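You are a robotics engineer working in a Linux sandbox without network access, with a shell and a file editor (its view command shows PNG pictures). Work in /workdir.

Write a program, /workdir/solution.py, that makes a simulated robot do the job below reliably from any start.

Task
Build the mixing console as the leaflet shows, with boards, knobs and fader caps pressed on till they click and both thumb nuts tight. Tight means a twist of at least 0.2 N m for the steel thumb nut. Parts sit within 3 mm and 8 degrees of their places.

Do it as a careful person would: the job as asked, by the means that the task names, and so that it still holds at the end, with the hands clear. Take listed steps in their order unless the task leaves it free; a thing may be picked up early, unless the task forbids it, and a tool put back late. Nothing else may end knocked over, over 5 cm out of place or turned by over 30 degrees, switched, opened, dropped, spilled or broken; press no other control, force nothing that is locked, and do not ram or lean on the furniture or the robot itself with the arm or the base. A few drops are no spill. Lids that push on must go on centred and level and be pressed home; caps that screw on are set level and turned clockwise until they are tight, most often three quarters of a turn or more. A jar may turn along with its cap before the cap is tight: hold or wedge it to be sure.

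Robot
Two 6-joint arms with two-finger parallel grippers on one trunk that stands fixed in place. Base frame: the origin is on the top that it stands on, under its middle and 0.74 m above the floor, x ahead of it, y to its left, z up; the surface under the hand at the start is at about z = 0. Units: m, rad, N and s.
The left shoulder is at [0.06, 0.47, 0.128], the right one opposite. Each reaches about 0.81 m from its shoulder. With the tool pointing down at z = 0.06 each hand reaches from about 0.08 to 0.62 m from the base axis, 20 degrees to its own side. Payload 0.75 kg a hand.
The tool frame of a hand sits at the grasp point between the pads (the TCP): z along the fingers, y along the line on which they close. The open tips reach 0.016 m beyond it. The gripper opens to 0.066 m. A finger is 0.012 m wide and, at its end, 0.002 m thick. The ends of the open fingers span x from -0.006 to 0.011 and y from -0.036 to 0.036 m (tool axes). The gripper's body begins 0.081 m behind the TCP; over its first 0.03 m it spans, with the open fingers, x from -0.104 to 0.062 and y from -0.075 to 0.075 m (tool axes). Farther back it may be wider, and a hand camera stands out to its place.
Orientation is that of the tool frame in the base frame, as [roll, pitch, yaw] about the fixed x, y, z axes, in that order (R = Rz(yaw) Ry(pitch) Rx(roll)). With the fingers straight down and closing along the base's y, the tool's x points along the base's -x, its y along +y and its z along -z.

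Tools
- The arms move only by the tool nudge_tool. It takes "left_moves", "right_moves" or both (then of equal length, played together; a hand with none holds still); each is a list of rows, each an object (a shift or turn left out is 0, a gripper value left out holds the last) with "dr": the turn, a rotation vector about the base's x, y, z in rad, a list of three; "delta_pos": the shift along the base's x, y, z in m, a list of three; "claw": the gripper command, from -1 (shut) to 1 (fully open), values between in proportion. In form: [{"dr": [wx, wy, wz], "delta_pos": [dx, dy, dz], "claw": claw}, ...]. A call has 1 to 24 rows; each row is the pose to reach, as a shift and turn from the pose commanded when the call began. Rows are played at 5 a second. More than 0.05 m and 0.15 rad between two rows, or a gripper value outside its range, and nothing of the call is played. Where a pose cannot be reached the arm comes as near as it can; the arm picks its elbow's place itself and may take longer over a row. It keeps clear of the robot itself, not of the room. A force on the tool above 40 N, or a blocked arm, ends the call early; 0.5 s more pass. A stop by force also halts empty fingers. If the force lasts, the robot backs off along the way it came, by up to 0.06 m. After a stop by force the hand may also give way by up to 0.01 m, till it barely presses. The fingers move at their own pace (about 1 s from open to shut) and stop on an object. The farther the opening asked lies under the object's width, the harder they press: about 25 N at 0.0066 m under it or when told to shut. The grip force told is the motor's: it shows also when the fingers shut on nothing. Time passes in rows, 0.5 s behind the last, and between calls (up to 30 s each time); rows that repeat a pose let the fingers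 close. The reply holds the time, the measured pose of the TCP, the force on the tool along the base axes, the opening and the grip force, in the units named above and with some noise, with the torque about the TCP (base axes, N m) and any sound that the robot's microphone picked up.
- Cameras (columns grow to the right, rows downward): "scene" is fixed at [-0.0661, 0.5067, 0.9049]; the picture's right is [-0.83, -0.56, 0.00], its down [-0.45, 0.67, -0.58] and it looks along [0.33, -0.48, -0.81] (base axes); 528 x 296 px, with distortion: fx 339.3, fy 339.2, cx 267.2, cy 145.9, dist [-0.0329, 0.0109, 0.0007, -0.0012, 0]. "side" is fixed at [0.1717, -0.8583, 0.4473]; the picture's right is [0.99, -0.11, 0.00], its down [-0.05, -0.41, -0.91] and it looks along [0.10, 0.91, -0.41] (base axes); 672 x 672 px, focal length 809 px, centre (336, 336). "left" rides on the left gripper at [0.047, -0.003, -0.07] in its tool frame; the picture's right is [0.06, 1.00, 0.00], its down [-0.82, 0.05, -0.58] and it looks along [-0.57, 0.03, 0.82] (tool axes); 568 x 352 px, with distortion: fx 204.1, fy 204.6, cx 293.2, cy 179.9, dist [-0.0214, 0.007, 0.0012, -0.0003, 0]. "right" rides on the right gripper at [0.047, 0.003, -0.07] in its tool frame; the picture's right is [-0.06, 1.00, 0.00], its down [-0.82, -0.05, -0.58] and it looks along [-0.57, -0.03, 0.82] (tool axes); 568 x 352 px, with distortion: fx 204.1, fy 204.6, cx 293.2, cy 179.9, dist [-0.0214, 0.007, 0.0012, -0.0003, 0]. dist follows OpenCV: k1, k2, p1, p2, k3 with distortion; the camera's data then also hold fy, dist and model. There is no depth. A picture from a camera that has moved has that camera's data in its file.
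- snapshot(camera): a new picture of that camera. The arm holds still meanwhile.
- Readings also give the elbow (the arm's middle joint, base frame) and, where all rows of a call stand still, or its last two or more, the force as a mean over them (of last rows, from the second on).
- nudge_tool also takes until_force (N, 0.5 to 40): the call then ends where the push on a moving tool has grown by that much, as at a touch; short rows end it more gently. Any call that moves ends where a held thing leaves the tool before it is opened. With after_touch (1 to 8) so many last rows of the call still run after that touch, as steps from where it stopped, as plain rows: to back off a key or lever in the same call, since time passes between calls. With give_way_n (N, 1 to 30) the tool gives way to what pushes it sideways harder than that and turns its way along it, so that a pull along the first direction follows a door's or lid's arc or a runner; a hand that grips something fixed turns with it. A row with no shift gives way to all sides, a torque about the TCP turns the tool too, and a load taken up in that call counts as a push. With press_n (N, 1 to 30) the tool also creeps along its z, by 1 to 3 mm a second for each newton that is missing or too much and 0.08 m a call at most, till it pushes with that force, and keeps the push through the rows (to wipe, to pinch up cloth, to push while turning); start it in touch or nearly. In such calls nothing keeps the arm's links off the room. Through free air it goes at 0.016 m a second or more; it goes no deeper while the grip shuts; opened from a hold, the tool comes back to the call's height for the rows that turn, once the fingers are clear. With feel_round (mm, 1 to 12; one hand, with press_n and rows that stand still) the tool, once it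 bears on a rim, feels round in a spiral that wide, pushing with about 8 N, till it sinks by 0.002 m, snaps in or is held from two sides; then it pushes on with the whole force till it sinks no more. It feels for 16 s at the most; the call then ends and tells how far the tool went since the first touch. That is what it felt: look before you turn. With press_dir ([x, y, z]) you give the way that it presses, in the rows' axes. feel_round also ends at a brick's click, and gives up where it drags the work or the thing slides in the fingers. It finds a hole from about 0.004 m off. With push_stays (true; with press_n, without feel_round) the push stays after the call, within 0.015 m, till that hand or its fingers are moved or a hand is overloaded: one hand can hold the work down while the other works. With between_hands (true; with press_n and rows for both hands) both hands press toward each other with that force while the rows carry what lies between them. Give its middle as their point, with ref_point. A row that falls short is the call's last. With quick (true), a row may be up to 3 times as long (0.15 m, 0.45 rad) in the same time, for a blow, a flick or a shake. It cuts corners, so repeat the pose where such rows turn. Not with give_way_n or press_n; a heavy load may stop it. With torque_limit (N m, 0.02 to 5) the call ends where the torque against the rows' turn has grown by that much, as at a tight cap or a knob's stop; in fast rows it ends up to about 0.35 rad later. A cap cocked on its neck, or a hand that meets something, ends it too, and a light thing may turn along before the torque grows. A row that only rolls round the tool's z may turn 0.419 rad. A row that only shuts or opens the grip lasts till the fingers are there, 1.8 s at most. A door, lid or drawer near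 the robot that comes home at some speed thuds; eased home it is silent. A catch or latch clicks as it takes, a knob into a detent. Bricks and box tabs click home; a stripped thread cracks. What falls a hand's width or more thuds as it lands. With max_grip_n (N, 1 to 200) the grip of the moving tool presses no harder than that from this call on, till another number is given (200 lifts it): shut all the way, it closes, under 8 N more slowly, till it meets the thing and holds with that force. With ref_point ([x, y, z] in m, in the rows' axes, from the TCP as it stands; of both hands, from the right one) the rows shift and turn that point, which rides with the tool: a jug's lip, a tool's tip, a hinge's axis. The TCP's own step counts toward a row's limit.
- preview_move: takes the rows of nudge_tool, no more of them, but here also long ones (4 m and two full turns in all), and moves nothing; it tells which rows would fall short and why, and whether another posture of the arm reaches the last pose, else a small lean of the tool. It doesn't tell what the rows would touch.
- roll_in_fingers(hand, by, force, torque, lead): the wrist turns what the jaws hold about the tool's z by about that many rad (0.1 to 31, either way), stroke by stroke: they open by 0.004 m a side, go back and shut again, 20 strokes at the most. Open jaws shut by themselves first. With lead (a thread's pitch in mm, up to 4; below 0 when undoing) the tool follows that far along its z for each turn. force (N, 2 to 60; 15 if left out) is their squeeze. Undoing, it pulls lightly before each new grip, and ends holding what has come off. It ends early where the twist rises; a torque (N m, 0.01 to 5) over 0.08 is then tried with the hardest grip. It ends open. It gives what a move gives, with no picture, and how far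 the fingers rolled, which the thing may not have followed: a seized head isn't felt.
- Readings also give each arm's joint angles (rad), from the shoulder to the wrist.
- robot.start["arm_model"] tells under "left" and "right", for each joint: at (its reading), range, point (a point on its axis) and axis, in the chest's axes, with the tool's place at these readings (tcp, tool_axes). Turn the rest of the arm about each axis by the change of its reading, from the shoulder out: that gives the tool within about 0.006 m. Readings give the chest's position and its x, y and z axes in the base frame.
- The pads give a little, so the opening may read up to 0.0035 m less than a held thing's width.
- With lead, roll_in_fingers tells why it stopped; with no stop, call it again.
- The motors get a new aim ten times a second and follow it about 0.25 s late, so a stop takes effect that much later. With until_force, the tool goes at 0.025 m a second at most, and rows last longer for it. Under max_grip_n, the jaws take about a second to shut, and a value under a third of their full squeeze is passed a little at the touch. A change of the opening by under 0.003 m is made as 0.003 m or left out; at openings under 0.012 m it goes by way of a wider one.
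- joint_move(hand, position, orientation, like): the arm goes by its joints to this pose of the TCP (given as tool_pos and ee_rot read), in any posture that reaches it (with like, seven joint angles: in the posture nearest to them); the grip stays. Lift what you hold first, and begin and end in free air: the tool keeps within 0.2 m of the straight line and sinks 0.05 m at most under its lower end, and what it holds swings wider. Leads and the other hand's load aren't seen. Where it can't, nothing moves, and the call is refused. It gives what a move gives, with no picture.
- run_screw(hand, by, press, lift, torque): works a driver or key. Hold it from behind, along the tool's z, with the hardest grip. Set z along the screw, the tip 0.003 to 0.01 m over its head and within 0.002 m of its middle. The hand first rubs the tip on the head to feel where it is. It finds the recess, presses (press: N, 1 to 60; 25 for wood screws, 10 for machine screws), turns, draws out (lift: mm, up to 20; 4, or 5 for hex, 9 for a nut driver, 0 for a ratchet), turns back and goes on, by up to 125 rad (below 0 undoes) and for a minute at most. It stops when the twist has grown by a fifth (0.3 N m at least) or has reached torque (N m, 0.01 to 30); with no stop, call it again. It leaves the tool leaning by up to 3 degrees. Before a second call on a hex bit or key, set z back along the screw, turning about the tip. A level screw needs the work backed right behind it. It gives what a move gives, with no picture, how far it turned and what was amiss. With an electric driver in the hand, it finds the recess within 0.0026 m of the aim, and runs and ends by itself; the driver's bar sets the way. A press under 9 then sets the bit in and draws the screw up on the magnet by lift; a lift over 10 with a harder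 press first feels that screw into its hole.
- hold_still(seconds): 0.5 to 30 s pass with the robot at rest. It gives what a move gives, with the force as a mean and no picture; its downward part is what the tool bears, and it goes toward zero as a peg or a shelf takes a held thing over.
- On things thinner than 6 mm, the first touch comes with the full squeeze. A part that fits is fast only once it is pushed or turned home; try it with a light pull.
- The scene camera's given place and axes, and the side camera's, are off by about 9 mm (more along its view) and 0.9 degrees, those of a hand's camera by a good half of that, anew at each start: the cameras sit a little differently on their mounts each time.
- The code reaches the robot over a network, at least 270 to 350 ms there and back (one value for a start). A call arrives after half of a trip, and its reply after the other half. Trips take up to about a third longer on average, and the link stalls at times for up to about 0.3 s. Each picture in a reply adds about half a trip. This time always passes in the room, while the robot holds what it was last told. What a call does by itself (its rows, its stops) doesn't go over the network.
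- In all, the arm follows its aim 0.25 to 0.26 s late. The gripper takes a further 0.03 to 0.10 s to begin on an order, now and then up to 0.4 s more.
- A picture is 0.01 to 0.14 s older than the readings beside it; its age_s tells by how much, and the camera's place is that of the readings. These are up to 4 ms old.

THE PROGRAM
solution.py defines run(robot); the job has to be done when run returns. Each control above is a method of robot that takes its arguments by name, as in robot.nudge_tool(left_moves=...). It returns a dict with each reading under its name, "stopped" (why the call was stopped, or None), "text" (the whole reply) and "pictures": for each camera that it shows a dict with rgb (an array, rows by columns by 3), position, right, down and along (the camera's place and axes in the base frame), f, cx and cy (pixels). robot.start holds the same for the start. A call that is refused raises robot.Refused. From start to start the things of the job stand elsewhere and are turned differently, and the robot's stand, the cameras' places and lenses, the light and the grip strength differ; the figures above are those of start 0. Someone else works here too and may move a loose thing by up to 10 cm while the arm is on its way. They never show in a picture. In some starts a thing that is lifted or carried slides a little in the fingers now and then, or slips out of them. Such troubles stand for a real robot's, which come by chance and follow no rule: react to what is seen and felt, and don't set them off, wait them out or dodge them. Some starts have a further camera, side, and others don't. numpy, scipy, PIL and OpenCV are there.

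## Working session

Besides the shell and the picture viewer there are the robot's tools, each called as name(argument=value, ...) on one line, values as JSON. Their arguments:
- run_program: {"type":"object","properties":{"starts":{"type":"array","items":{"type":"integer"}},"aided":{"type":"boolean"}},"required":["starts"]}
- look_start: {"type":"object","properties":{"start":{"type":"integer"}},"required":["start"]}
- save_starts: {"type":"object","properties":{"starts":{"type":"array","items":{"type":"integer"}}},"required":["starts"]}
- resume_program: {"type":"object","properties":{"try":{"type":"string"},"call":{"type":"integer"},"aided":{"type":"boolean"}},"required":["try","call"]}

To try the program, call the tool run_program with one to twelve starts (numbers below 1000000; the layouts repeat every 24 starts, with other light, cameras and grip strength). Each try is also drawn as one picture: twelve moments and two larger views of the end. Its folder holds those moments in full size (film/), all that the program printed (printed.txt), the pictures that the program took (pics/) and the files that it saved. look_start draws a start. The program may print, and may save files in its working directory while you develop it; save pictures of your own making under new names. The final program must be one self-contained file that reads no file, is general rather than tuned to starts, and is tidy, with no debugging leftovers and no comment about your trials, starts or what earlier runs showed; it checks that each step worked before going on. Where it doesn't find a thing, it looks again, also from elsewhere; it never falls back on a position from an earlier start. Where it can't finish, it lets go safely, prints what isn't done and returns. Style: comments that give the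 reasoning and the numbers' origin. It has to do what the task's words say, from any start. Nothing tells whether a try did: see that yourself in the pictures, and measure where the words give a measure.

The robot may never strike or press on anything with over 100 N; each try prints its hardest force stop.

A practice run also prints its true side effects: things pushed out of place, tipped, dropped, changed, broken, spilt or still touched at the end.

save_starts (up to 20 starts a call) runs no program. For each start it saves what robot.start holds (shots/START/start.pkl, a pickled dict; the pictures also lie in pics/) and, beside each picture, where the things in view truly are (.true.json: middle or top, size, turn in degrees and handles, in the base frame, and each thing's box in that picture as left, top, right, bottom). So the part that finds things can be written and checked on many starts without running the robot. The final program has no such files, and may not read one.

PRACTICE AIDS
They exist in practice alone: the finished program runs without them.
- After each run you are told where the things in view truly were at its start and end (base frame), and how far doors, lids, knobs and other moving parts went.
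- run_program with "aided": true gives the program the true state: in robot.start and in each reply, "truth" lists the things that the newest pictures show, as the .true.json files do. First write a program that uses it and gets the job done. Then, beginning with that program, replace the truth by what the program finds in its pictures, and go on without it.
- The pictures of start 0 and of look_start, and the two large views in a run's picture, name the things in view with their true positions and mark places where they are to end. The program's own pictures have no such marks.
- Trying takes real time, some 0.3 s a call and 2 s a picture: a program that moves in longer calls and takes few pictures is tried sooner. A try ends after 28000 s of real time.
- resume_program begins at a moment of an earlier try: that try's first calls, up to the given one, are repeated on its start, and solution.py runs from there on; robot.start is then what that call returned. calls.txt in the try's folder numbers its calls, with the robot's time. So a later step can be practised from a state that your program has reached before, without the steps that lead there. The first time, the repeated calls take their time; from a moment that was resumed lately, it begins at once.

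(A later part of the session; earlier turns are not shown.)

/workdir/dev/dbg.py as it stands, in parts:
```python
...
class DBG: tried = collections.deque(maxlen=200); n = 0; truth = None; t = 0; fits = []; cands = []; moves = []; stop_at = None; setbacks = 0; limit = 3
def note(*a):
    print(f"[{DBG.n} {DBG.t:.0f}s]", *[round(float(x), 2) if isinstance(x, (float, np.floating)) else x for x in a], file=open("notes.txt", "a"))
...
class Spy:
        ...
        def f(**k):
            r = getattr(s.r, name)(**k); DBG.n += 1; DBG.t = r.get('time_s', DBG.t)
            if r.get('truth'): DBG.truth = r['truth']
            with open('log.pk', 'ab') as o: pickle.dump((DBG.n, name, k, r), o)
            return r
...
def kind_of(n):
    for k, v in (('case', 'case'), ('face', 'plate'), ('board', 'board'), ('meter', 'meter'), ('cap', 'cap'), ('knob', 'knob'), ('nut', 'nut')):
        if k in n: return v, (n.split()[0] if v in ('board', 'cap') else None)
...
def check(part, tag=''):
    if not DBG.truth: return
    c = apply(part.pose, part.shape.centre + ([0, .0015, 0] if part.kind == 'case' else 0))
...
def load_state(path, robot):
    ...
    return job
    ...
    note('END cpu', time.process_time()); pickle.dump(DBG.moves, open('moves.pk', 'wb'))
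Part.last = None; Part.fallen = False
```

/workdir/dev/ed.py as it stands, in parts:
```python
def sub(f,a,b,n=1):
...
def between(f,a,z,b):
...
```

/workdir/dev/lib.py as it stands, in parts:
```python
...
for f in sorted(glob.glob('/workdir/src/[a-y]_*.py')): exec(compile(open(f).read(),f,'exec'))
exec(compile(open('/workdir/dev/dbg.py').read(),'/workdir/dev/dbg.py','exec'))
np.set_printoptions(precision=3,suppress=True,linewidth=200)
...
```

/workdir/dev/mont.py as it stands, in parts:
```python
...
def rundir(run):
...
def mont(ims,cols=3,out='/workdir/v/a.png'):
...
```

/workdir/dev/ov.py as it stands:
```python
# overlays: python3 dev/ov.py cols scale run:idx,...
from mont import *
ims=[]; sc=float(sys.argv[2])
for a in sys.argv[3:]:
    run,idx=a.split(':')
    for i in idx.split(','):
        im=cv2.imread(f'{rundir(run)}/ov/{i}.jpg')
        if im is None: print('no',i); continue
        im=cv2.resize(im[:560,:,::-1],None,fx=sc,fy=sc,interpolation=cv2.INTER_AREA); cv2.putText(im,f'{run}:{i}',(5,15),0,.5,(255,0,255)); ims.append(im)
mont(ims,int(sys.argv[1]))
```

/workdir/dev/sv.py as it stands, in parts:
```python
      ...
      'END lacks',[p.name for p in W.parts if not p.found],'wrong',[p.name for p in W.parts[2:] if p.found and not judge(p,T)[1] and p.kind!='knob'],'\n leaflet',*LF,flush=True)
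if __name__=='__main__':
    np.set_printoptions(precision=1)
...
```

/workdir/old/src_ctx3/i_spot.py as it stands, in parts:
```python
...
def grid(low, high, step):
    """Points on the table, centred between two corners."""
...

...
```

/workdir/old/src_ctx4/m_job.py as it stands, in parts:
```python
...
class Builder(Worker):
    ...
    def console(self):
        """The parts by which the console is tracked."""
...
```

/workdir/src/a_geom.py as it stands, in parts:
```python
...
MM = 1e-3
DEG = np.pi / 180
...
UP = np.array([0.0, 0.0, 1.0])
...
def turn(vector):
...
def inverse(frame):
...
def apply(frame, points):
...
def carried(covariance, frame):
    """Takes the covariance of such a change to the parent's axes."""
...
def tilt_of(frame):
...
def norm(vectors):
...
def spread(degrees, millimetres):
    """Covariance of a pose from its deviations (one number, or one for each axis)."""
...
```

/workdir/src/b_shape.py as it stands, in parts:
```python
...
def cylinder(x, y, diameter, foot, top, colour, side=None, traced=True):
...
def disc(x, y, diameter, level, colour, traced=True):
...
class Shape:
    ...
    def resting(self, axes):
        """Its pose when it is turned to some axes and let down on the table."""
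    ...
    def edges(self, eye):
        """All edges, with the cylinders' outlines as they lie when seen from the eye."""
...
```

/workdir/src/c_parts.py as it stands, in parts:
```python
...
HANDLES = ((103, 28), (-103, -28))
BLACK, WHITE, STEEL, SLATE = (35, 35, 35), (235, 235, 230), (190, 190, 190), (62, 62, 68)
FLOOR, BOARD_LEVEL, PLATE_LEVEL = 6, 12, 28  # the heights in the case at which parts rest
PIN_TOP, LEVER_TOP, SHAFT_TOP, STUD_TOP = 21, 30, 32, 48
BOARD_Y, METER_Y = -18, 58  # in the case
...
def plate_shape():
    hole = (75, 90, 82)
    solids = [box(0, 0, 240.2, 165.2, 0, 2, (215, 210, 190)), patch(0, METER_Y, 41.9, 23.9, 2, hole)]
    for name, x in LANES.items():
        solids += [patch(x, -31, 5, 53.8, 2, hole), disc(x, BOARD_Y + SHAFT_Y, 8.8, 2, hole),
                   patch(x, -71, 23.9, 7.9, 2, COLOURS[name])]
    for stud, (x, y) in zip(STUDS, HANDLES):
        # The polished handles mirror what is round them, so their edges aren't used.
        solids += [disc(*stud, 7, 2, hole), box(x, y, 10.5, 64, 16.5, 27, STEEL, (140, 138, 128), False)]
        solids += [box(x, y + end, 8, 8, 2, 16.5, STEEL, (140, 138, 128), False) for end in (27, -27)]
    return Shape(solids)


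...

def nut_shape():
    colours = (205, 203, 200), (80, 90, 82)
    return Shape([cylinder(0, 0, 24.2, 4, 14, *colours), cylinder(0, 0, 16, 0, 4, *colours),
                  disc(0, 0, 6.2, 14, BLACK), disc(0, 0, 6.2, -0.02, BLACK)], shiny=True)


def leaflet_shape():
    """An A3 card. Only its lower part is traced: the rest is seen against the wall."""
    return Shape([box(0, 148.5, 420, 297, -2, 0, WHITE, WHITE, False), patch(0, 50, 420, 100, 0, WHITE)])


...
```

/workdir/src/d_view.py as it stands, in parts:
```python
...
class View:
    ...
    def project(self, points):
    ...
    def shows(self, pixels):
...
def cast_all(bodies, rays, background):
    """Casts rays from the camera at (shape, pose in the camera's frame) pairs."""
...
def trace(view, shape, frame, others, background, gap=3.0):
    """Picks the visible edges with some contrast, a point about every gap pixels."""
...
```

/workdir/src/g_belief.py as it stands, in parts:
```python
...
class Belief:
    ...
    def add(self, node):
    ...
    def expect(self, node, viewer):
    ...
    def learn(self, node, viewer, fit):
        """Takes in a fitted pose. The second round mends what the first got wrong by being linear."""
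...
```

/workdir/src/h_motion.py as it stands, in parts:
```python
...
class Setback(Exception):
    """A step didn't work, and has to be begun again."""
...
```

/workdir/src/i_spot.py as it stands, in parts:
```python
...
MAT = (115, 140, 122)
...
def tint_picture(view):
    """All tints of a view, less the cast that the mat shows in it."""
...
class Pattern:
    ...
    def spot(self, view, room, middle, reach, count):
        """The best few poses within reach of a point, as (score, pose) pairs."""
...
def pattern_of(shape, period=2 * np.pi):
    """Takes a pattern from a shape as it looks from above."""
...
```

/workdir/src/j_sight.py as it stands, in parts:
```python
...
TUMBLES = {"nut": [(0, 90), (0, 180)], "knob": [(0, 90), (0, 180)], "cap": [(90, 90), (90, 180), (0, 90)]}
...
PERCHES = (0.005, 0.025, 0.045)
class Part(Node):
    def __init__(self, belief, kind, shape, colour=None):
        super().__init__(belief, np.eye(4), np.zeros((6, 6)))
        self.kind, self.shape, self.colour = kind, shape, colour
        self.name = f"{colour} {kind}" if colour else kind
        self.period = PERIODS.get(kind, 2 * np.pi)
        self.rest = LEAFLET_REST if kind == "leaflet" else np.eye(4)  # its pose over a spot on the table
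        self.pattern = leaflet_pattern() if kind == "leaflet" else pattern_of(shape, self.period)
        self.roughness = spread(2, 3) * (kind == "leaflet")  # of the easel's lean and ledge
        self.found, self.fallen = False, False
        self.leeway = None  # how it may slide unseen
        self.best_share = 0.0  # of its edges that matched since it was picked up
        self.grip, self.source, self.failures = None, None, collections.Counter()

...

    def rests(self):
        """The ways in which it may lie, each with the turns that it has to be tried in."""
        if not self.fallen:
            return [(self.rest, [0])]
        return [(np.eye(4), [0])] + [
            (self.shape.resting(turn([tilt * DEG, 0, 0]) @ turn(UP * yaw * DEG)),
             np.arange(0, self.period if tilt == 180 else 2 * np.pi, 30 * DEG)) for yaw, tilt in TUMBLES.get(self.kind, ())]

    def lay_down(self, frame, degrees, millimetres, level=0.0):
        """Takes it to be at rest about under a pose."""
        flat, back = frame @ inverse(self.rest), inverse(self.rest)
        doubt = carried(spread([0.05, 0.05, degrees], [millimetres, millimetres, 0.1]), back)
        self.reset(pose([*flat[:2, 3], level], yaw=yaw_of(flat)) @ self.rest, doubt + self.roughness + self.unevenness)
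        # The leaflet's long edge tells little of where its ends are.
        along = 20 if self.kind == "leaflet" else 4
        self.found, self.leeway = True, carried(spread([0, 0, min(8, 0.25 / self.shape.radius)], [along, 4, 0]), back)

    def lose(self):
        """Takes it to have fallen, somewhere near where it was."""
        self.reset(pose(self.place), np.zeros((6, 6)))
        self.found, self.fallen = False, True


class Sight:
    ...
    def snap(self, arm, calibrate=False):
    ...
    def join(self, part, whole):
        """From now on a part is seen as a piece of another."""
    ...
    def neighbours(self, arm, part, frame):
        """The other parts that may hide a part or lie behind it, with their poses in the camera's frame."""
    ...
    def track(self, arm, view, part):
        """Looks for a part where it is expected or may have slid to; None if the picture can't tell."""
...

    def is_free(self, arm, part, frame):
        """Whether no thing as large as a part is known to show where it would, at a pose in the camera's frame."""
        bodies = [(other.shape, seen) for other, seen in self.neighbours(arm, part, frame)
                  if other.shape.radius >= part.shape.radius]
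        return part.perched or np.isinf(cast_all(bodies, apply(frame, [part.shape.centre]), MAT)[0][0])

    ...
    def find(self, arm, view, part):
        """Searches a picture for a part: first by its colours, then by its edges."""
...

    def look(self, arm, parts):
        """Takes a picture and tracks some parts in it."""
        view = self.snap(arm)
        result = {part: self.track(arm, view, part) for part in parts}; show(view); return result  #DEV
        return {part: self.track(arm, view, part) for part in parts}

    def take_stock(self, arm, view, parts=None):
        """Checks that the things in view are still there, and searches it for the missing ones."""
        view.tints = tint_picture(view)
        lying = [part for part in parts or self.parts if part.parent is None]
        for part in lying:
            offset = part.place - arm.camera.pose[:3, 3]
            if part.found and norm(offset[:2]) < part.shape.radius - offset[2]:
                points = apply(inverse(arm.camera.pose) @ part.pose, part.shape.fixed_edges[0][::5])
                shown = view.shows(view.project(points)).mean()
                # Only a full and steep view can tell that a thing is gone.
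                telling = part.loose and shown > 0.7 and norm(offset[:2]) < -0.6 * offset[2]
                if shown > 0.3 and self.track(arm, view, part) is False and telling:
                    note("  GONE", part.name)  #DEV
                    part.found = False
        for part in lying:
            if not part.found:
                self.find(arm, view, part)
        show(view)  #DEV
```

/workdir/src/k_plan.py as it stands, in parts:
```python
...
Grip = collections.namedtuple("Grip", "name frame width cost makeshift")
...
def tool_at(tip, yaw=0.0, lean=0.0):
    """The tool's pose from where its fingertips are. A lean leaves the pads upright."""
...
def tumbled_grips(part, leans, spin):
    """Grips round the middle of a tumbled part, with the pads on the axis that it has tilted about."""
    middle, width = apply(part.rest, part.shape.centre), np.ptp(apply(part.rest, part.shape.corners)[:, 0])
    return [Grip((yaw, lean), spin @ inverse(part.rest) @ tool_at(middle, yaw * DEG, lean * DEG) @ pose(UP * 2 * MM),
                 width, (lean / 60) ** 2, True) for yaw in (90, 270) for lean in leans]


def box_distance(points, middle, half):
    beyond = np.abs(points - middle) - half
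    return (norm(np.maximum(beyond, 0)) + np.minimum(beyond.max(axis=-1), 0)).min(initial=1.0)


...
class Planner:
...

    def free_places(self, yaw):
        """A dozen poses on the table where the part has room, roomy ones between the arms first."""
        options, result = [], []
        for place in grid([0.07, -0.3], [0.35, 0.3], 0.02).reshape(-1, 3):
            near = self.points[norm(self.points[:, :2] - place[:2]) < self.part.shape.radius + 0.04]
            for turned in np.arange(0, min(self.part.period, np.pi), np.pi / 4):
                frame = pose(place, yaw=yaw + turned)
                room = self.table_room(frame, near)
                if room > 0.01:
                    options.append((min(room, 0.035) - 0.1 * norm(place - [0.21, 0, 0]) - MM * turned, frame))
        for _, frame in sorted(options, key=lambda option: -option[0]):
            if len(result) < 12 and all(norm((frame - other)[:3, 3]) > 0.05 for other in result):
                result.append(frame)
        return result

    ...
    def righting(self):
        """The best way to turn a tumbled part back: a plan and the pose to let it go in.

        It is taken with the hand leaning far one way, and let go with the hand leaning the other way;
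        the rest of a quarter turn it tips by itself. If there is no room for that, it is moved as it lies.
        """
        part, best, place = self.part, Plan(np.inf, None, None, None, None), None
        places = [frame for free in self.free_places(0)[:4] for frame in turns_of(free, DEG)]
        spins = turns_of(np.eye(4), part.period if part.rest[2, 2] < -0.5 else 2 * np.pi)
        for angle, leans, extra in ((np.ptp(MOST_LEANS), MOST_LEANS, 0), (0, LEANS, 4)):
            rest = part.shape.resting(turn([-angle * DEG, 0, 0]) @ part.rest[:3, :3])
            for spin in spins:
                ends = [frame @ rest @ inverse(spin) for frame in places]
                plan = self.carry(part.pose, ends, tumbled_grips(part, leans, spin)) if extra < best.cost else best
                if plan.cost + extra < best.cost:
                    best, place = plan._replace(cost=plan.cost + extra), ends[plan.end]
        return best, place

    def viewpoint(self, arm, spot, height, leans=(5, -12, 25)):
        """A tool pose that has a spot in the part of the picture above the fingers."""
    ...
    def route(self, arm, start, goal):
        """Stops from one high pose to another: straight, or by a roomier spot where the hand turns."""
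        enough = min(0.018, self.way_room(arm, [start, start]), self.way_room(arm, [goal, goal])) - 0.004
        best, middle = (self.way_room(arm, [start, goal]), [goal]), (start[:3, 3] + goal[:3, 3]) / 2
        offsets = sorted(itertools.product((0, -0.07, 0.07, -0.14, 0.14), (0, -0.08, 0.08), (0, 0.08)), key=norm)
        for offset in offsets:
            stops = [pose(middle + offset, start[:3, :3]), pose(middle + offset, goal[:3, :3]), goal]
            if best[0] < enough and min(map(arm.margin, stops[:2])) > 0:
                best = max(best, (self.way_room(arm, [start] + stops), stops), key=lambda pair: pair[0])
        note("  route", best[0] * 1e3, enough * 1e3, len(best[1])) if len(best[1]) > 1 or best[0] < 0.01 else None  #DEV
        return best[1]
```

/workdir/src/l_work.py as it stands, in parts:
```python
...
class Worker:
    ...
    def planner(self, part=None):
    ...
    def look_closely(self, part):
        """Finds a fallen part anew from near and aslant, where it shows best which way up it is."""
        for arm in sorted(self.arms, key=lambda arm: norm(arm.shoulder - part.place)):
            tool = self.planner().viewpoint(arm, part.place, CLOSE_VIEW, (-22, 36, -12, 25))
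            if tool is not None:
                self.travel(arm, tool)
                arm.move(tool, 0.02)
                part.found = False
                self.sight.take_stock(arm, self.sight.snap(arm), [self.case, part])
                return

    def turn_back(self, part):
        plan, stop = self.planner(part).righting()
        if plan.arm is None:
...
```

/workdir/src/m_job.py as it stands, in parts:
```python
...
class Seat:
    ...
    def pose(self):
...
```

resume_program(try="030_start77", call=253, aided=true)

```text
start 77: the program ran to its end; ended at 1268 s after 385 calls; force stops 0; side effects: none; picture: runs/033_start77/film.png
truly, at the start (base frame, m): console case middle [0.29, 0.045, 0.024], turned -92.0 degrees; needle meter middle [0.419, -0.321, 0.011], turned -112.0 degrees; faceplate middle [0.252, 0.343, 0.014], turned -95.0 degrees; red channel board middle [0.234, -0.212, 0.016], turned -97.0 degrees; yellow channel board middle [0.229, -0.148, 0.016], turned -88.0 degrees; green channel board middle [0.215, -0.278, 0.016], turned -81.0 degrees; blue channel board middle [0.259, -0.354, 0.016], turned -75.0 degrees; steel thumb nut middle [0.408, -0.154, 0.007], turned -89.0 degrees; steel thumb nut middle [0.463, -0.179, 0.007], turned -66.0 degrees; red fader cap middle [0.321, -0.17, 0.007], turned -107.0 degrees; console knob middle [0.413, 0.151, 0.009], turned -89.0 degrees; yellow fader cap middle [0.464, -0.24, 0.007], turned -89.0 degrees; console knob middle [0.439, 0.366, 0.009], turned -78.0 degrees; green fader cap middle [0.371, -0.114, 0.007], turned -87.0 degrees; console knob middle [0.399, 0.212, 0.009], turned -85.0 degrees; blue fader cap middle [0.371, -0.257, 0.007], turned -121.0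 degrees
truly, at the end (base frame, m): console case middle [0.29, 0.045, 0.024], turned -92.0 degrees; needle meter middle [0.348, 0.043, 0.017], turned -92.0 degrees; faceplate middle [0.29, 0.045, 0.042], turned -92.0 degrees; red channel board middle [0.274, 0.105, 0.028], turned -91.0 degrees; yellow channel board middle [0.273, 0.065, 0.028], turned -92.0 degrees; green channel board middle [0.271, 0.025, 0.028], turned -91.0 degrees; blue channel board middle [0.27, -0.015, 0.028], turned -92.0 degrees; steel thumb nut middle [0.264, -0.04, 0.037], turned 61.0 degrees; steel thumb nut middle [0.463, -0.179, 0.007], turned -66.0 degrees; red fader cap middle [0.321, -0.17, 0.007], turned -107.0 degrees; console knob middle [0.413, 0.151, 0.009], turned -89.0 degrees; yellow fader cap middle [0.464, -0.24, 0.007], turned -89.0 degrees; console knob middle [0.439, 0.366, 0.009], turned -78.0 degrees; green fader cap middle [0.371, -0.114, 0.007], turned -87.0 degrees; console knob middle [0.399, 0.212, 0.009], turned -85.0 degrees; blue fader cap middle [0.371, -0.257, 0.007], turned -121.0 degrees
Setback: the right arm stopped: stopped in row 6 (right hand): the held thing left the tool; the commanded pose is now the measured one.
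Setback: the right arm stopped: stopped in row 8 (right hand): the held thing left the tool; the commanded pose is now the measured one.
Setback: the nut isn't under the hand.
Setback: no arm can take the nut as it lies.
Setback: no arm can take the nut as it lies.
Setback: no arm can take the nut as it lies.
```

```bash
cd /workdir; W=130 ./nt 33.77 0 9999 ' X |found nut|SETB|SEAT|RIGHT|shut nut|CRASH|route' | sed 's/(\[290, 45, 24\], -92.0, 0), //; s/, (\[463, -179, 7\], -66.0, 0)//' | head -70
```

```text
262 CHECK shut nut est [413.1 -159.7 7.] true-est [-4.1 5.7 -0.] yaw -5.64 -89.0 tilt 0.0 0
264 X fetched [([409, -155, 37], -89.0, 0)] clicks 4
265 SETBACK the right arm stopped: stopped in row 6 (right hand): the held thing left the tool; the commanded pose is now the meas
269 CHECK found nut est [403.7 -162.3 7.] true-est [-4.7 5.3 -0.] yaw 1.48 -107.0 tilt 0.0 0
272 CHECK found nut est [403.8 -162.1 7.] true-est [-4.8 5.1 -0.] yaw -9.25 -107.0 tilt 0.0 0
281 CHECK shut nut est [403.4 -162.3 7.] true-est [-4.4 5.3 -0.] yaw -9.26 -107.0 tilt 0.0 0
283 X fetched [([399, -158, 36], -107.0, 0)] clicks 4
287 X dropped [([397, -196, 7], 111.0, 180)] clicks 4
290 CHECK found nut est [400.5 -200.1 7.] true-est [-3.5 4.1 0.] yaw 79.42 111.0 tilt 180.0 180
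293 CHECK found nut est [400.3 -201.2 7.] true-est [-3.3 5.2 0.] yaw 118.36 111.0 tilt 180.0 180
293 RIGHTING nut 180.0 105.0 0.42 right (270, 34) [103.4 -5.9 15.3]
304 CHECK shut nut est [401.1 -201.2 7.] true-est [-4.1 5.2 0.] yaw 35.85 110.0 tilt 180.0 180
305 SETBACK the right arm stopped: stopped in row 8 (right hand): the held thing left the tool; the commanded pose is now the meas
310 CHECK found nut est [397.5 -201.7 7.] true-est [-4.5 5.7 -0.] yaw 1.83 109.0 tilt 0.0 180
313 CHECK found nut est [396.5 -201.4 7.] true-est [-3.5 5.4 0.] yaw 59.98 109.0 tilt 180.0 180
313 RIGHTING nut 180.0 105.0 0.68 right (270, 34) [103.4 -5.9 15.3]
322 CHECK shut nut est [397.1 -201.6 7.] true-est [-4.1 5.6 0.] yaw -39.64 109.0 tilt 180.0 180
338 CHECK found nut est [111.7 5.3 12.1] true-est [-6.7 2.7 0.9] yaw -148.61 31.0 tilt 90.0 90
338 RIGHTING nut 90.0 90.0 4.05 left (90, 12) [163.5 -6.1 12.1]
346 CHECK shut nut est [111.5 5.9 12.1] true-est [-6.5 3.1 0.9] yaw -149.34 31.0 tilt 90.0 90
364 CHECK found nut est [161.5 1.4 12.1] true-est [-5.5 2.6 0.9] yaw -149.61 31.0 tilt 90.0 90
367 CHECK found nut est [161.4 1.4 12.1] true-est [-5.4 2.6 0.9] yaw -149.87 31.0 tilt 90.0 90
367 RIGHTING nut 90.0 15.0 1.19 left (270, 34) [100.9 1.6 2.]
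374 SETBACK the nut isn't under the hand
379 CHECK found nut est [161.4 0.9 12.1] true-est [-5.4 3.1 0.9] yaw -150.57 31.0 tilt 90.0 90
382 CHECK found nut est [163.7 2.8 12.1] true-est [-7.7 1.2 0.9] yaw -147.92 31.0 tilt 90.0 90
382 RIGHTING nut 90.0 15.0 1.42 left (270, 34) [100.9 1.6 2.]
392 CHECK shut nut est [163.7 2.7 12.1] true-est [-6.7 2.3 0.9] yaw -148.72 31.0 tilt 90.0 90
408 CHECK found nut est [103.8 0.8 7.] true-est [-5.8 2.2 -0.] yaw -4.73 -164.0 tilt 0.0 0
421 CHECK shut nut est [103.7 0.6 7.] true-est [-6.7 2.4 -0.] yaw -4.73 -165.0 tilt 0.0 0
423 X fetched [([98, 3, 34], -165.0, 0)] clicks 4
427 X dropped [([134, -52, 7], -177.0, 0)] clicks 4
430 CHECK found nut est [140.2 -54.2 7.] true-est [-6.2 2.2 -0.] yaw 7.18 -177.0 tilt 0.0 0
433 CHECK found nut est [139.8 -53.9 7.] true-est [-5.8 1.9 -0.] yaw -2.38 -177.0 tilt 0.0 0
442 CHECK shut nut est [139.9 -54. 7.] true-est [-5.9 2. -0.] yaw -2.39 -177.0 tilt 0.0 0
444 X fetched [([134, -50, 36], -177.0, 0)] clicks 4
448 X dropped [([265, -137, 7], -86.0, 180)] clicks 4
451 CHECK found nut est [269. -141.5 7.] true-est [-4. 4.5 -0.] yaw -2.34 -86.0 tilt 0.0 180
457 CHECK found nut est [269.1 -140.8 7.] true-est [-4.1 3.8 -0.] yaw -5.77 -86.0 tilt 0.0 180
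463 CHECK found nut est [269. -140.8 7.] true-est [-4. 3.8 -0.] yaw 10.52 -86.0 tilt 0.0 180
469 CHECK found nut est [269. -140.7 7.] true-est [-4. 3.7 -0.] yaw 9.85 -86.0 tilt 0.0 180
472 CHECK found nut est [268.1 -140.9 7.] true-est [-3.1 3.9 0.] yaw -49.49 -86.0 tilt 180.0 180
472 RIGHTING nut 180.0 105.0 0.89 right (90, -41) [103.4 -5.9 15.3]
480 CHECK shut nut est [267.6 -141. 7.] true-est [-1.6 4. -0.] yaw 4.46 -77.0 tilt 180.0 180
495 CHECK found nut est [103.5 -0.2 12.1] true-est [-6.5 2.2 0.9] yaw -152.11 -152.0 tilt 90.0 90
495 RIGHTING nut 90.0 90.0 4.09 right (270, -12) [163.5 53.9 12.1]
504 CHECK shut nut est [103. 0.4 12.1] true-est [-6. 1.6 0.9] yaw -151.74 -151.0 tilt 90.0 90
519 CHECK found nut est [162.1 62.2 12.1] true-est [-9.1 0.8 0.9] yaw -149.39 -149.0 tilt 90.0 90
519 RIGHTING nut 90.0 15.0 1.41 left (90, -41) [160. 58.2 2.]
527 CHECK shut nut est [161.4 61.6 12.1] true-est [-7.4 2.4 0.9] yaw -149.72 -149.0 tilt 90.0 90
541 CHECK found nut est [159.3 58.9 7.] true-est [-7.3 2.1 -0.] yaw 0.35 166.0 tilt 0.0 0
554 CHECK shut nut est [159.5 58.6 7.] true-est [-7.5 2.4 -0.] yaw 0.35 166.0 tilt 0.0 0
556 X fetched [([152, 59, 33], 166.0, 1)] clicks 4
560 X dropped [([152, 56, 7], 166.0, 0)] clicks 4
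567 CHECK found nut est [158.6 53.1 7.] true-est [-6.6 2.9 -0.] yaw -8.64 166.0 tilt 0.0 0
571 CHECK found nut est [158.7 53.4 7.] true-est [-6.7 2.6 -0.] yaw 4.4 166.0 tilt 0.0 0
581 CHECK shut nut est [158.7 53.2 7.] true-est [-6.7 1.8 -0.] yaw 4.4 166.0 tilt 0.0 0
583 X fetched [([152, 55, 36], 166.0, 0)] clicks 4
587 X dropped [([264, -40, 37], 61.0, 180)] clicks 4
638 CHECK found nut est [735.7 -389.1 12.1] true-est [-272.7 210.1 -5.1] yaw -65.4 -66.0 tilt 90.0 0
638 SETBACK no arm can take the nut as it lies
638 SETBACK no arm can take the nut as it lies
638 SETBACK no arm can take the nut as it lies
638 SETBACK no arm can take the nut as it lies
```

```bash
cd /workdir/dev; cat > fv.py <<'E'
# replay saved fallen-part views: python3 fv.py [-i] run.start[:n,n] ...
from lib import *
def views(args):
    for a in args:
        run,_,ns=a.partition(':'); d=rundir(run)+'/sv/'
        for n in ([int(x) for x in ns.split(',')] if ns else sorted(int(f[:-3]) for f in os.listdir(d))):
            job=load_state(f'{d}{n}.pk',None); arm,view,truth=job.dev_view; part=[p for p in job.parts if p.fallen][0]
            if part.kind=='nut': part.shape=nut_shape(); part.pattern=pattern_of(part.shape,part.period)
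            others=[p.place for p in job.parts if p.kind==part.kind and p is not part and p.found]
            T=[t for t in truth if (kind_of(t['name']) or [0])==(part.kind,part.colour) and all(norm((t['centre']-o)[:2])>.015 for o in others)]
            yield run,n,job,arm,view,part,(T[0] if T else None)
if __name__=='__main__':
    ims=[]
    for run,n,job,arm,view,part,t in views(sys.argv[1:]):
        if not t or part.found: continue
        p=apply(inverse(arm.camera.pose),np.add(t['centre'],[.005,-.004,0])); c=view.project(p)
        if not view.shows(c) or (arm.camera.pose[2,3]>.2 and ':' not in sys.argv[1]): continue
        im=cv2.resize(cv2.getRectSubPix(view.rgb,(62,62),tuple(c)),None,fx=3,fy=3,interpolation=cv2.INTER_CUBIC); cv2.putText(im,f'{n} {t["tilt"]}',(5,15),0,.5,(255,0,255)); ims.append(im)
    mont(ims[:24],6)
E
python3 fv.py 33.77
```

```text
(no output)
```

View /workdir/v/a.png

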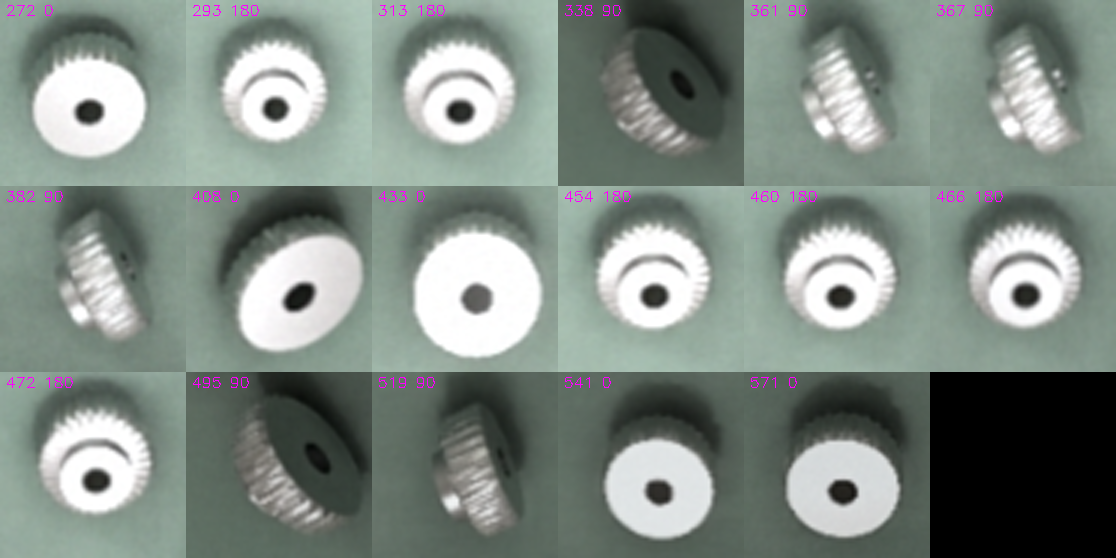

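```bash
cd /workdir/dev; cat > x3.py <<'E'
from fv import *
np.set_printoptions(precision=2)
V=[]
for run,n,job,arm,view,part,t in views(['33.77']):
    if t and t['centre'][2]<.02 and not part.found and arm.camera.pose[2,3]<.2: view.tints=tint_picture(view); V.append((n,job,arm,view,part,t))
def shape(zh,dc,zc,dm):
    colours = (205, 203, 200), (80, 90, 82)
    return Shape([cylinder(0, 0, 24.2, zh, 14, *colours), cylinder(0, 0, dc, 0, zc, *colours)]+([cylinder(0, 0, dm, zc, zh, colours[0],colours[0],False)] if zh>zc else [])+[disc(0, 0, 6.2, 14, BLACK), disc(0, 0, 6.2, -0.02, BLACK)], shiny=True)
print([ (v[0],v[5]['tilt']) for v in V])
for var in eval(sys.argv[1]):
    out=[]
    for n,job,arm,view,part,t in V:
        part.shape=shape(*var); DBG.tried=[]; job.sight.belief.learn=lambda *a:None; part.found=False
        job.sight.find(arm,view,part); best={0:0,90:0,180:0}
        for p,f,fr in DBG.tried:
            w=arm.camera.pose@f.frame
            if norm((w[:3,3]-t['centre'])[:2])<.025: k=int(round(tilt_of(w)/DEG/90))*90; best[k]=max(best[k],f.share)
        out.append(f"{best[t['tilt']]*100:.0f}/{max(v for k,v in best.items() if k!=t['tilt'])*100:.0f}")
    print(var,' '.join(out),flush=True)
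E
time python3 x3.py "[(4,16,4,0),(5.5,16,4,20),(6.5,16,4,20),(6,15.5,3.5,19),(6,16,6,0)]"; rm -f notes.txt
```

```text
[(272, 0), (293, 180), (313, 180), (338, 90), (361, 90), (367, 90), (382, 90), (408, 0), (433, 0), (454, 180), (460, 180), (466, 180), (472, 180), (495, 90), (519, 90), (541, 0), (571, 0)]
(4, 16, 4, 0) 92/51 46/68 68/60 92/45 81/61 84/49 87/55 92/55 92/56 71/62 76/69 77/65 73/65 81/47 83/62 95/67 94/78
(5.5, 16, 4, 20) 94/55 82/82 81/55 88/46 65/65 86/49 85/61 93/55 94/47 82/64 82/66 80/61 81/57 82/43 89/58 96/57 94/57
(6.5, 16, 4, 20) 95/54 82/63 82/66 82/53 82/57 86/53 74/54 88/54 91/49 84/63 84/59 82/64 82/65 81/48 83/55 92/56 87/55
(6, 15.5, 3.5, 19) 95/56 84/61 84/60 86/46 86/53 81/57 84/58 92/53 94/52 84/67 84/62 81/60 83/65 81/52 82/61 97/58 92/54
(6, 16, 6, 0) 95/59 73/63 73/60 85/42 78/52 80/60 68/59 92/53 94/51 74/63 71/61 71/60 71/62 80/43 90/57 97/56 92/70
real	0m38.415s
user	0m38.239s
sys	0m0.168s
```

```bash
cd /workdir/dev; python3 x3.py "[(6,15,3.5,19),(6,15,3,18),(6,15.5,3,19),(6.5,15,3.5,18)]"; rm -f notes.txt; W=100 ../nt 33.77 587 640 'SEARCH.*True' | tr '\n' ';' | sed "s/ 0.\] 0.27 True \['nut'\]//g"; python3 ov.py 2 .5 33.77:590,592,594,596
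```

```text
[(272, 0), (293, 180), (313, 180), (338, 90), (361, 90), (367, 90), (382, 90), (408, 0), (433, 0), (454, 180), (460, 180), (466, 180), (472, 180), (495, 90), (519, 90), (541, 0), (571, 0)]
(6, 15, 3.5, 19) 95/54 80/63 85/58 82/56 84/52 85/51 86/58 92/54 94/51 82/66 85/64 82/59 82/64 83/47 81/61 97/58 92/56
(6, 15, 3, 18) 95/55 77/64 83/58 82/48 83/52 81/60 85/50 92/54 94/51 80/66 76/60 69/60 77/64 81/50 87/60 97/60 92/57
(6, 15.5, 3, 19) 95/58 83/63 84/57 82/48 86/52 81/53 82/57 92/52 94/51 84/59 84/57 82/61 83/69 84/49 83/62 97/60 92/57
(6.5, 15, 3.5, 18) 95/55 83/66 81/66 87/45 75/57 81/51 77/54 88/53 91/48 83/66 78/64 81/64 77/66 84/51 78/55 92/56 87/57
587 SEARCH [28.9 -18.1;590 SEARCH [37.9 -18.1;592 SEARCH [19.9 -18.1;594 SEARCH [31. -25.;596 SEARCH [22. -25.;598 SEARCH [40. -25.;600 SEARCH [13. -25.;602 SEARCH [49. -25.;604 SEARCH [4. -25.;606 SEARCH [-5. -25.;608 SEARCH [31. 25.;611 SEARCH [22. 25.;613 SEARCH [40. 25.;615 SEARCH [13. 25.;617 SEARCH [49. 25.;619 SEARCH [4. 25.;621 SEARCH [-5. 25.;623 SEARCH [33.4 -18.1;626 SEARCH [42.4 -18.1;628 SEARCH [24.4 -18.1;630 SEARCH [26.5 -35.;632 SEARCH [35.5 -35.;634 SEARCH [17.5 -35.;636 SEARCH [44.5 -35.;
```

View /workdir/v/a.png

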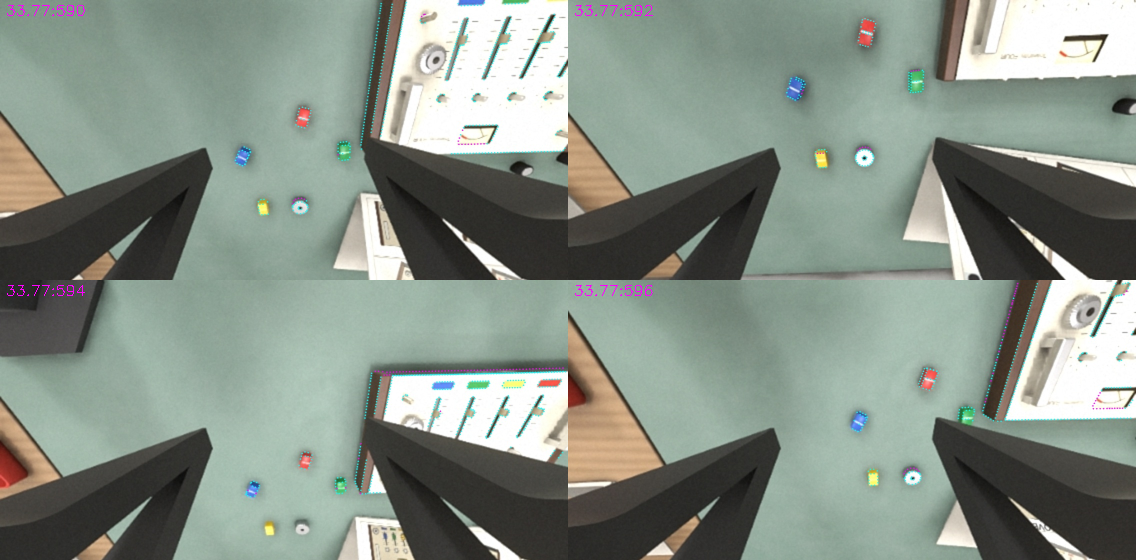

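```bash
cd /workdir/dev; cat > e8.py <<'E'
from ed import *
between('src/c_parts.py','def nut_shape','def leaflet_shape','''def nut_shape():
    colours = (205, 203, 200), (80, 90, 82)
    return Shape([cylinder(0, 0, 24.2, 6, 14, *colours), cylinder(0, 0, 19, 3.5, 6, colours[0], colours[0], False),
                  cylinder(0, 0, 15.5, 0, 3.5, *colours),
                  disc(0, 0, 6.2, 14, BLACK), disc(0, 0, 6.2, -0.02, BLACK)], shiny=True)


''')
sub('src/c_parts.py',"0, 2, (215, 210, 190))","0, 2, CREAM)")
sub('src/c_parts.py',"BLACK, WHITE, STEEL, SLATE = (35, 35, 35), (235, 235, 230), (190, 190, 190), (62, 62, 68)","BLACK, WHITE, STEEL, SLATE, CREAM = (35, 35, 35), (235, 235, 230), (190, 190, 190), (62, 62, 68), (215, 210, 190)")
sub('src/c_parts.py',"PIN_TOP, LEVER_TOP, SHAFT_TOP, STUD_TOP = 21, 30, 32, 48","PIN_TOP, PLATE_TOP, LEVER_TOP, SHAFT_TOP, STUD_TOP = 21, 30, 30, 32, 48")
between('src/j_sight.py','    def is_free(self','    def look(self','''    def is_free(self, arm, part, frame, level):
        """Whether a pose in the camera's frame isn't taken by a larger thing, nor has twice proved wrong."""
        bodies = [(other.shape, seen) for other, seen in self.neighbours(arm, part, frame)
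                  if other.shape.radius >= part.shape.radius]
        depth = cast_all(bodies, apply(frame, [part.shape.centre]), MAT)[0][0]
        mistakes = sum(norm(place - (arm.camera.pose @ frame)[:3, 3]) < 0.02 for place in part.mistakes)
        return (depth > 1 if level else np.isinf(depth)) and mistakes < 2

    def spots(self, arm, view, part):
        """Where the colours speak for a part: a score, a pose in the camera's frame and a level for each."""
        camera, pattern = arm.camera.pose, part.pattern
        # A cut-off corner of a large thing can look like a small one, so those have to show whole.
        least_shown = np.interp(pattern.radius, (0.04, 0.07, 0.12), (0.93, 0.65, 0.5))
        least_score = np.interp(pattern.radius, (0.02, 0.07), (0.45, 0.25)) * (0.7 if part.fallen else 1)
        for level in PERCHES if part.perched else (0,):
            room = inverse(camera) @ pose(UP * level)
            for score, place in pattern.spot(view, room, camera[:3, 3], 1.15 * camera[2, 3], 5):
                shown = view.shows(view.project(apply(room @ place, pattern.points))).mean()
                if score > least_score and shown > least_shown and self.is_free(arm, part, room @ place @ part.rest, level):
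                    yield score, room @ place, level
        if part.fallen and not part.perched:
            case = inverse(camera) @ self.parts[0].pose
            for score, place in blots(view, self.parts[0].shape, case):
                yield score, case @ pose(place), place[2]

    def find(self, arm, view, part):
        """Searches a picture for a part: first by its colours, then by its edges."""
        camera, covariance = self.belief.expect(arm.camera, None)
        pattern, tilt = part.pattern, np.sqrt(np.trace(covariance[:3, :3]) / 3)
        slip = max(0.7 * pattern.step, 0.1 * pattern.radius)
        doubt = spread(np.array([tilt, tilt, 0.7 * pattern.step / pattern.radius]) / DEG,
                       np.array([slip, slip, 0.1 * pattern.step]) / MM) + part.unevenness
        fits = []
        for (score, place, level), (rest, yaw) in itertools.product(self.spots(arm, view, part), part.rests()):
            frame = place @ pose(yaw=yaw) @ rest
            eye = np.r_[0, 0, 0, inverse(frame)[:3, 3]]
            fit = self.fit(arm, view, part, frame, carried(doubt, inverse(rest)) + np.outer(eye, eye) * (0.01 + tilt) ** 2)
            DBG.cands.append((part.name + f"@{tilt_of(rest) / DEG:.0f},{level}" * part.fallen, score, fit.share, fit.count, (camera @ place)[:2, 3])); DBG.tried.append((part, fit, frame))  #DEV
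            if fit.share > 0.7 and self.is_free(arm, part, fit.frame, level):
                fits.append((score * fit.share ** 4, fit, rest, level))
        if fits:
            _, fit, part.rest, level = max(fits, key=lambda entry: entry[0])
            part.lay_down(camera @ fit.frame, 20, 50, level)
            self.belief.learn(part, arm.camera, fit)
            DBG.fits.append((part, fit)); check(part, "found")  #DEV

''')
between('src/j_sight.py','    def rests(self','    def lay_down','''    def rests(self):
        """The ways in which it may lie, each with a turn on the table that its pattern wouldn't tell."""
        yield (np.eye(4) if self.fallen else self.rest), 0
        for yaw, tilt in TUMBLES.get(self.kind, ()) if self.fallen else ():
            rest = self.shape.resting(turn([tilt * DEG, 0, 0]) @ turn(UP * yaw * DEG))
            for turned in np.arange(0, self.period if tilt == 180 else 2 * np.pi, 30 * DEG):
                yield rest, turned

''')
sub('src/j_sight.py',"        self.found, self.fallen = False, False\n","        self.found, self.fallen = False, False\n        self.mistakes = []  # places where it was thought to lie after a fall, but didn't\n")
sub('src/j_sight.py',"        self.found, self.fallen = False, True\n","        self.found, self.fallen, self.mistakes = False, True, []\n")
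open('/workdir/src/i_spot.py','a').write('''

def blots(view, console, frame):
    """Where the faceplate on the console looks darker than it should, as (score, place) pairs."""
    places = grid(console.low, console.high, 2 * MM) + UP * PLATE_TOP * MM
    rays = apply(frame, places + UP * 6 * MM)  # half a small part's height
    pixels, colours = view.project(rays), cast_all([(console, frame)], rays.reshape(-1, 3), MAT)[1]
    bare = (colours.reshape(rays.shape) == CREAM).all(axis=2) & view.shows(pixels)
    bare = cv2.erode(np.uint8(bare), np.ones((3, 3), np.uint8)) > 0
    if bare.any():
        seen = view.colours(pixels).min(axis=2)
        scores = cv2.GaussianBlur(np.clip(3 - 3 * seen / np.median(seen[bare]), 0, 1) * bare, (0, 0), 4)
        for _ in range(3):
            place = places.reshape(-1, 3)[scores.argmax()]
            if scores.max() > 0.1:
                yield scores.max(), place
            scores[norm(places - place) < 0.015] = 0
''')
sub('src/l_work.py','''which way up it is."""
''','''which way up it is."""
        planner, part.found = self.planner(), False
''')
sub('src/l_work.py',"self.planner().viewpoint(arm, part.place, CLOSE","planner.viewpoint(arm, part.place, CLOSE")
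sub('src/l_work.py','''                part.found = False
                self.sight.take_stock(arm, self.sight.snap(arm), [self.case, part])
                return
''','''                self.sight.take_stock(arm, self.sight.snap(arm), [self.case, part])
                if part.found:
                    return
        part.mistakes.append(part.place)
''')
between('src/k_plan.py','    middle, width = apply(part.rest','\n\ndef box_distance','''    middle, width = apply(part.rest, part.shape.middle[0]), np.ptp(apply(part.rest, part.shape.corners)[:, 0])
    middle[2] = max(middle[2], 6.5 * MM)  # so that the tips' lower corners clear the table
    return [Grip((yaw, lean), spin @ inverse(part.rest) @ tool_at(middle, yaw * DEG, lean * DEG) @ pose(UP * 2.5 * MM),
                 width, (lean / 60) ** 2, True) for yaw in (90, 270) for lean in leans]
''')
sub('src/k_plan.py',"def free_places(self, yaw):","def free_places(self, yaw, enough=0.035):")
sub('src/k_plan.py',"self.part.shape.radius + 0.04]","self.part.shape.radius + enough]")
sub('src/k_plan.py',"min(room, 0.035)","min(room, enough)")
sub('src/k_plan.py',"self.free_places(0)[:4]","self.free_places(0, 0.11)[:4]")
sub('src/k_plan.py','''        note("  route"''','''        if best[0] < min(0, enough) - 0.01:
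            raise Setback(f"the {arm.hand} hand has no free way")
        note("  route"''')
sub('dev/dbg.py',"Part.fallen = False","Part.fallen = False; Part.mistakes = []")
E
python3 e8.py; cat > fe.py <<'E'
# evaluates find on saved views
from fv import *
np.set_printoptions(precision=1)
for run,n,job,arm,view,part,t in views(sys.argv[1:]):
    if part.found: continue
    DBG.tried=[]; DBG.cands=[]; t0=time.time(); view.tints=tint_picture(view); job.sight.track(arm,view,job.case); cam=arm.camera.pose; job.sight.find(arm,view,part); best={0:0,90:0,180:0}; fp=0
    vis=t and view.shows(view.project(apply(inverse(cam),t['centre'])))
    for p,f,fr in DBG.tried:
        w=cam@f.frame
        if t and norm((w[:3,3]-t['centre'])[:2])<.025: k=int(round(tilt_of(w)/DEG/90))*90; best[k]=max(best[k],f.share)
        else: fp=max(fp,f.share)
    if vis or part.found: print(f"{n} h{cam[2,3]*100:.0f}", t and f"z{t['centre'][2]*1e3:.0f} t{t['tilt']}", *[f'{v*100:.0f}' for v in best.values()], f'fp{fp*100:.0f}', f'=>{tilt_of(part.pose)/DEG:.0f}' if part.found else '-',end=' | ',flush=True)
E
time python3 fe.py 33.77; rm -f notes.txt
```

```text
269 h27 z7 t0 100 76 95 fp100 =>0 | 272 h13 z7 t0 95 57 56 fp88 =>0 | 290 h27 z7 t180 89 100 100 fp100 =>90 | 293 h15 z7 t180 53 64 84 fp86 =>0 | 310 h27 z7 t180 100 72 100 fp91 =>0 | 313 h13 z7 t180 53 57 84 fp82 =>180 | 338 h14 z13 t90 50 87 47 fp62 =>90 | 361 h14 z13 t90 53 84 61 fp72 =>90 | 364 h27 z13 t90 57 95 55 fp81 =>90 | 367 h14 z13 t90 50 77 61 fp73 =>90 | 379 h27 z13 t90 65 93 51 fp75 =>90 | 382 h14 z13 t90 50 70 51 fp67 - | 408 h14 z7 t0 93 56 36 fp93 =>0 | 430 h27 z7 t0 89 67 69 fp100 =>180 | 433 h13 z7 t0 95 46 51 fp67 =>0 | 451 h27 z7 t180 90 65 95 fp100 =>90 | 454 h13 z7 t180 53 63 84 fp78 =>180 | 457 h27 z7 t180 100 84 100 fp100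 =>180 | 460 h13 z7 t180 57 59 83 fp84 =>180 | 463 h27 z7 t180 95 93 100 fp100 =>180 | 466 h13 z7 t180 56 60 81 fp81 =>180 | 469 h27 z7 t180 100 100 100 fp100 =>180 | 472 h13 z7 t180 48 60 83 fp86 =>180 | 495 h14 z13 t90 48 83 51 fp61 =>90 | 519 h14 z13 t90 61 86 57 fp61 =>90 | 541 h14 z7 t0 95 53 56 fp60 =>0 | 563 h27 z7 t0 0 0 0 fp100 =>180 | 565 h27 z7 t0 0 0 0 fp92 =>90 | 567 h27 z7 t0 92 70 78 fp77 =>0 | 571 h13 z7 t0 94 55 56 fp60 =>0 | 590 h27 z37 t180 62 82 79 fp96 =>0 | 592 h27 z37 t180 0 0 0 fp100 =>0 | 594 h27 z37 t180 43 100 47 fp100 =>90 | 596 h27 z37 t180 66 68 77 fp91 =>0 | 598 h27 z37 t180 87 82 88 fp100 =>90 | 600 h27 z37 t180 0 0 0 fp100 =>0 | 602 h27 z37 t180 0 0 0 fp88 =>90 | 604 h27 z37 t180 0 0 0 fp88 =>0 | 606 h27 z37 t180 89 85 83 fp0 =>0 | 608 h27 z37 t180 96 88 86 fp46 =>0 | 613 h27 z37 t180 85 88 85 fp26 =>90 | 621 h27 z37 t180 0 0 0 fp90 =>90 | 623 h27 z37 t180 75 91 93 fp81 =>180 | 626 h29 z37 t180 55 65 43 fp100 =>0 | 628 h29 z37 t180 0 0 0 fp100 =>0 | 630 h29 z37 t180 87 93 81 fp93 =>90 | 634 h29 z37 t180 0 0 0 fp75 =>90 | 636 h29 z37 t180 83 79 83 fp78 =>180 | 638 h29 z37 t180 0 0 0 fp96 =>0 | 
real	0m47.877s
user	0m47.406s
sys	0m0.428s
```

```bash
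cd /workdir/dev; cat > x3.py <<'E'
from fv import *
np.set_printoptions(precision=0)
for run,n,job,arm,view,part,t in views(sys.argv[1:]):
    if part.found: continue
    job.sight.track(arm,view,job.case); case=inverse(arm.camera.pose)@job.case.pose; out=[]
    for s,p in blots(view,job.case.shape,case):
        w=apply(job.case.pose,p); d=w-arm.camera.pose[:3,3]
        out.append(f"{'*' if t and norm((w-t['centre'])[:2])<.02 else ''}{s*100:.0f}({p[0]*1e3:.0f},{p[1]*1e3:.0f})s{norm(d[:2])/-d[2]:.1f}")
    if out: print(n,*out,end=' | ')
E
python3 x3.py 33.77; rm -f notes.txt
```

```text
290 69(-94,-19)s1.0 48(108,-13)s0.2 46(-80,-13)s0.9 | 310 13(110,47)s0.6 | 338 59(-92,-33)s2.1 50(-86,-47)s1.9 42(-98,-83)s1.7 | 361 41(92,23)s2.2 35(90,7)s2.1 30(90,39)s2.4 | 364 35(90,29)s0.8 30(92,13)s0.7 26(90,45)s0.9 | 367 45(90,21)s2.2 37(90,5)s2.0 34(90,37)s2.3 | 379 40(88,35)s0.8 38(88,19)s0.8 33(88,51)s0.9 | 382 47(90,21)s2.2 39(90,5)s2.0 36(88,37)s2.3 | 408 22(90,-1)s2.2 21(102,-17)s2.1 19(84,13)s2.4 | 430 76(-96,-31)s1.3 54(-102,-17)s1.3 53(-90,-45)s1.2 | 433 13(92,3)s2.1 12(98,-11)s1.9 | 451 48(110,29)s0.5 42(112,13)s0.5 38(112,45)s0.5 | 454 10(110,-11)s1.2 | 457 61(-90,-17)s1.2 49(-80,-29)s1.1 40(-84,-3)s1.1 | 460 13(110,-13)s1.2 | 463 62(-90,-19)s1.2 49(-80,-31)s1.1 39(-84,-5)s1.1 | 466 18(108,-13)s1.2 13(94,-7)s1.3 | 469 63(-90,-17)s1.1 51(-84,-31)s1.1 41(-84,-3)s1.1 | 472 17(110,-13)s1.2 12(94,-9)s1.3 | 495 56(-94,-33)s2.1 48(-88,-47)s1.9 39(-82,-61)s1.8 | 519 59(-94,-33)s1.8 50(-88,-47)s1.7 40(-88,-19)s1.9 | 541 61(-92,-35)s1.8 49(-86,-49)s1.7 43(-86,-21)s1.9 | 563 62(-94,-29)s0.8 50(-92,-45)s0.7 45(-94,-13)s0.8 | 565 75(-94,-27)s1.0 57(-88,-13)s0.9 56(-88,-41)s0.9 | 567 21(92,23)s0.9 19(92,39)s1.0 16(92,7)s0.8 | 571 63(-94,-33)s2.1 51(-88,-47)s2.0 35(-88,-19)s2.2 | 590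 *63(88,-27)s0.6 53(98,-15)s0.5 *50(82,-13)s0.6 | 592 45(110,37)s0.5 26(112,53)s0.4 22(116,23)s0.5 | 594 47(-94,-19)s1.4 28(-84,-31)s1.4 *27(86,-35)s0.7 | 596 *73(86,-25)s0.9 59(100,-19)s0.8 59(110,27)s0.8 | 598 *45(88,-31)s0.7 *31(78,-19)s0.7 *30(100,-21)s0.6 | 600 12(114,53)s0.7 | 606 *57(88,-33)s1.1 *50(90,-17)s1.1 *41(76,-23)s1.1 | 608 *54(84,-29)s1.5 *46(90,-15)s1.5 *36(90,-43)s1.4 | 611 56(-114,-29)s0.4 48(82,45)s1.3 47(-114,-13)s0.4 | 613 *69(76,-27)s0.9 *62(80,-11)s1.0 *48(90,-33)s1.0 | 615 15(-110,49)s0.4 15(-110,65)s0.4 12(38,63)s1.0 | 617 10(94,-83)s1.2 | 621 40(-86,-41)s1.0 38(-102,-69)s0.9 37(-88,-25)s1.1 | 623 *71(78,-31)s1.6 *69(84,-17)s1.6 59(92,23)s1.8 | 626 *62(82,-19)s0.6 *54(98,-19)s0.5 43(76,-5)s0.6 | 630 56(-90,-17)s1.2 *56(88,-31)s0.6 *49(96,-17)s0.5 | 634 49(112,39)s1.1 26(118,25)s1.0 22(118,53)s1.0 | 636 *75(88,-23)s1.2 57(102,-17)s1.1 *51(100,-33)s1.1 | 
```

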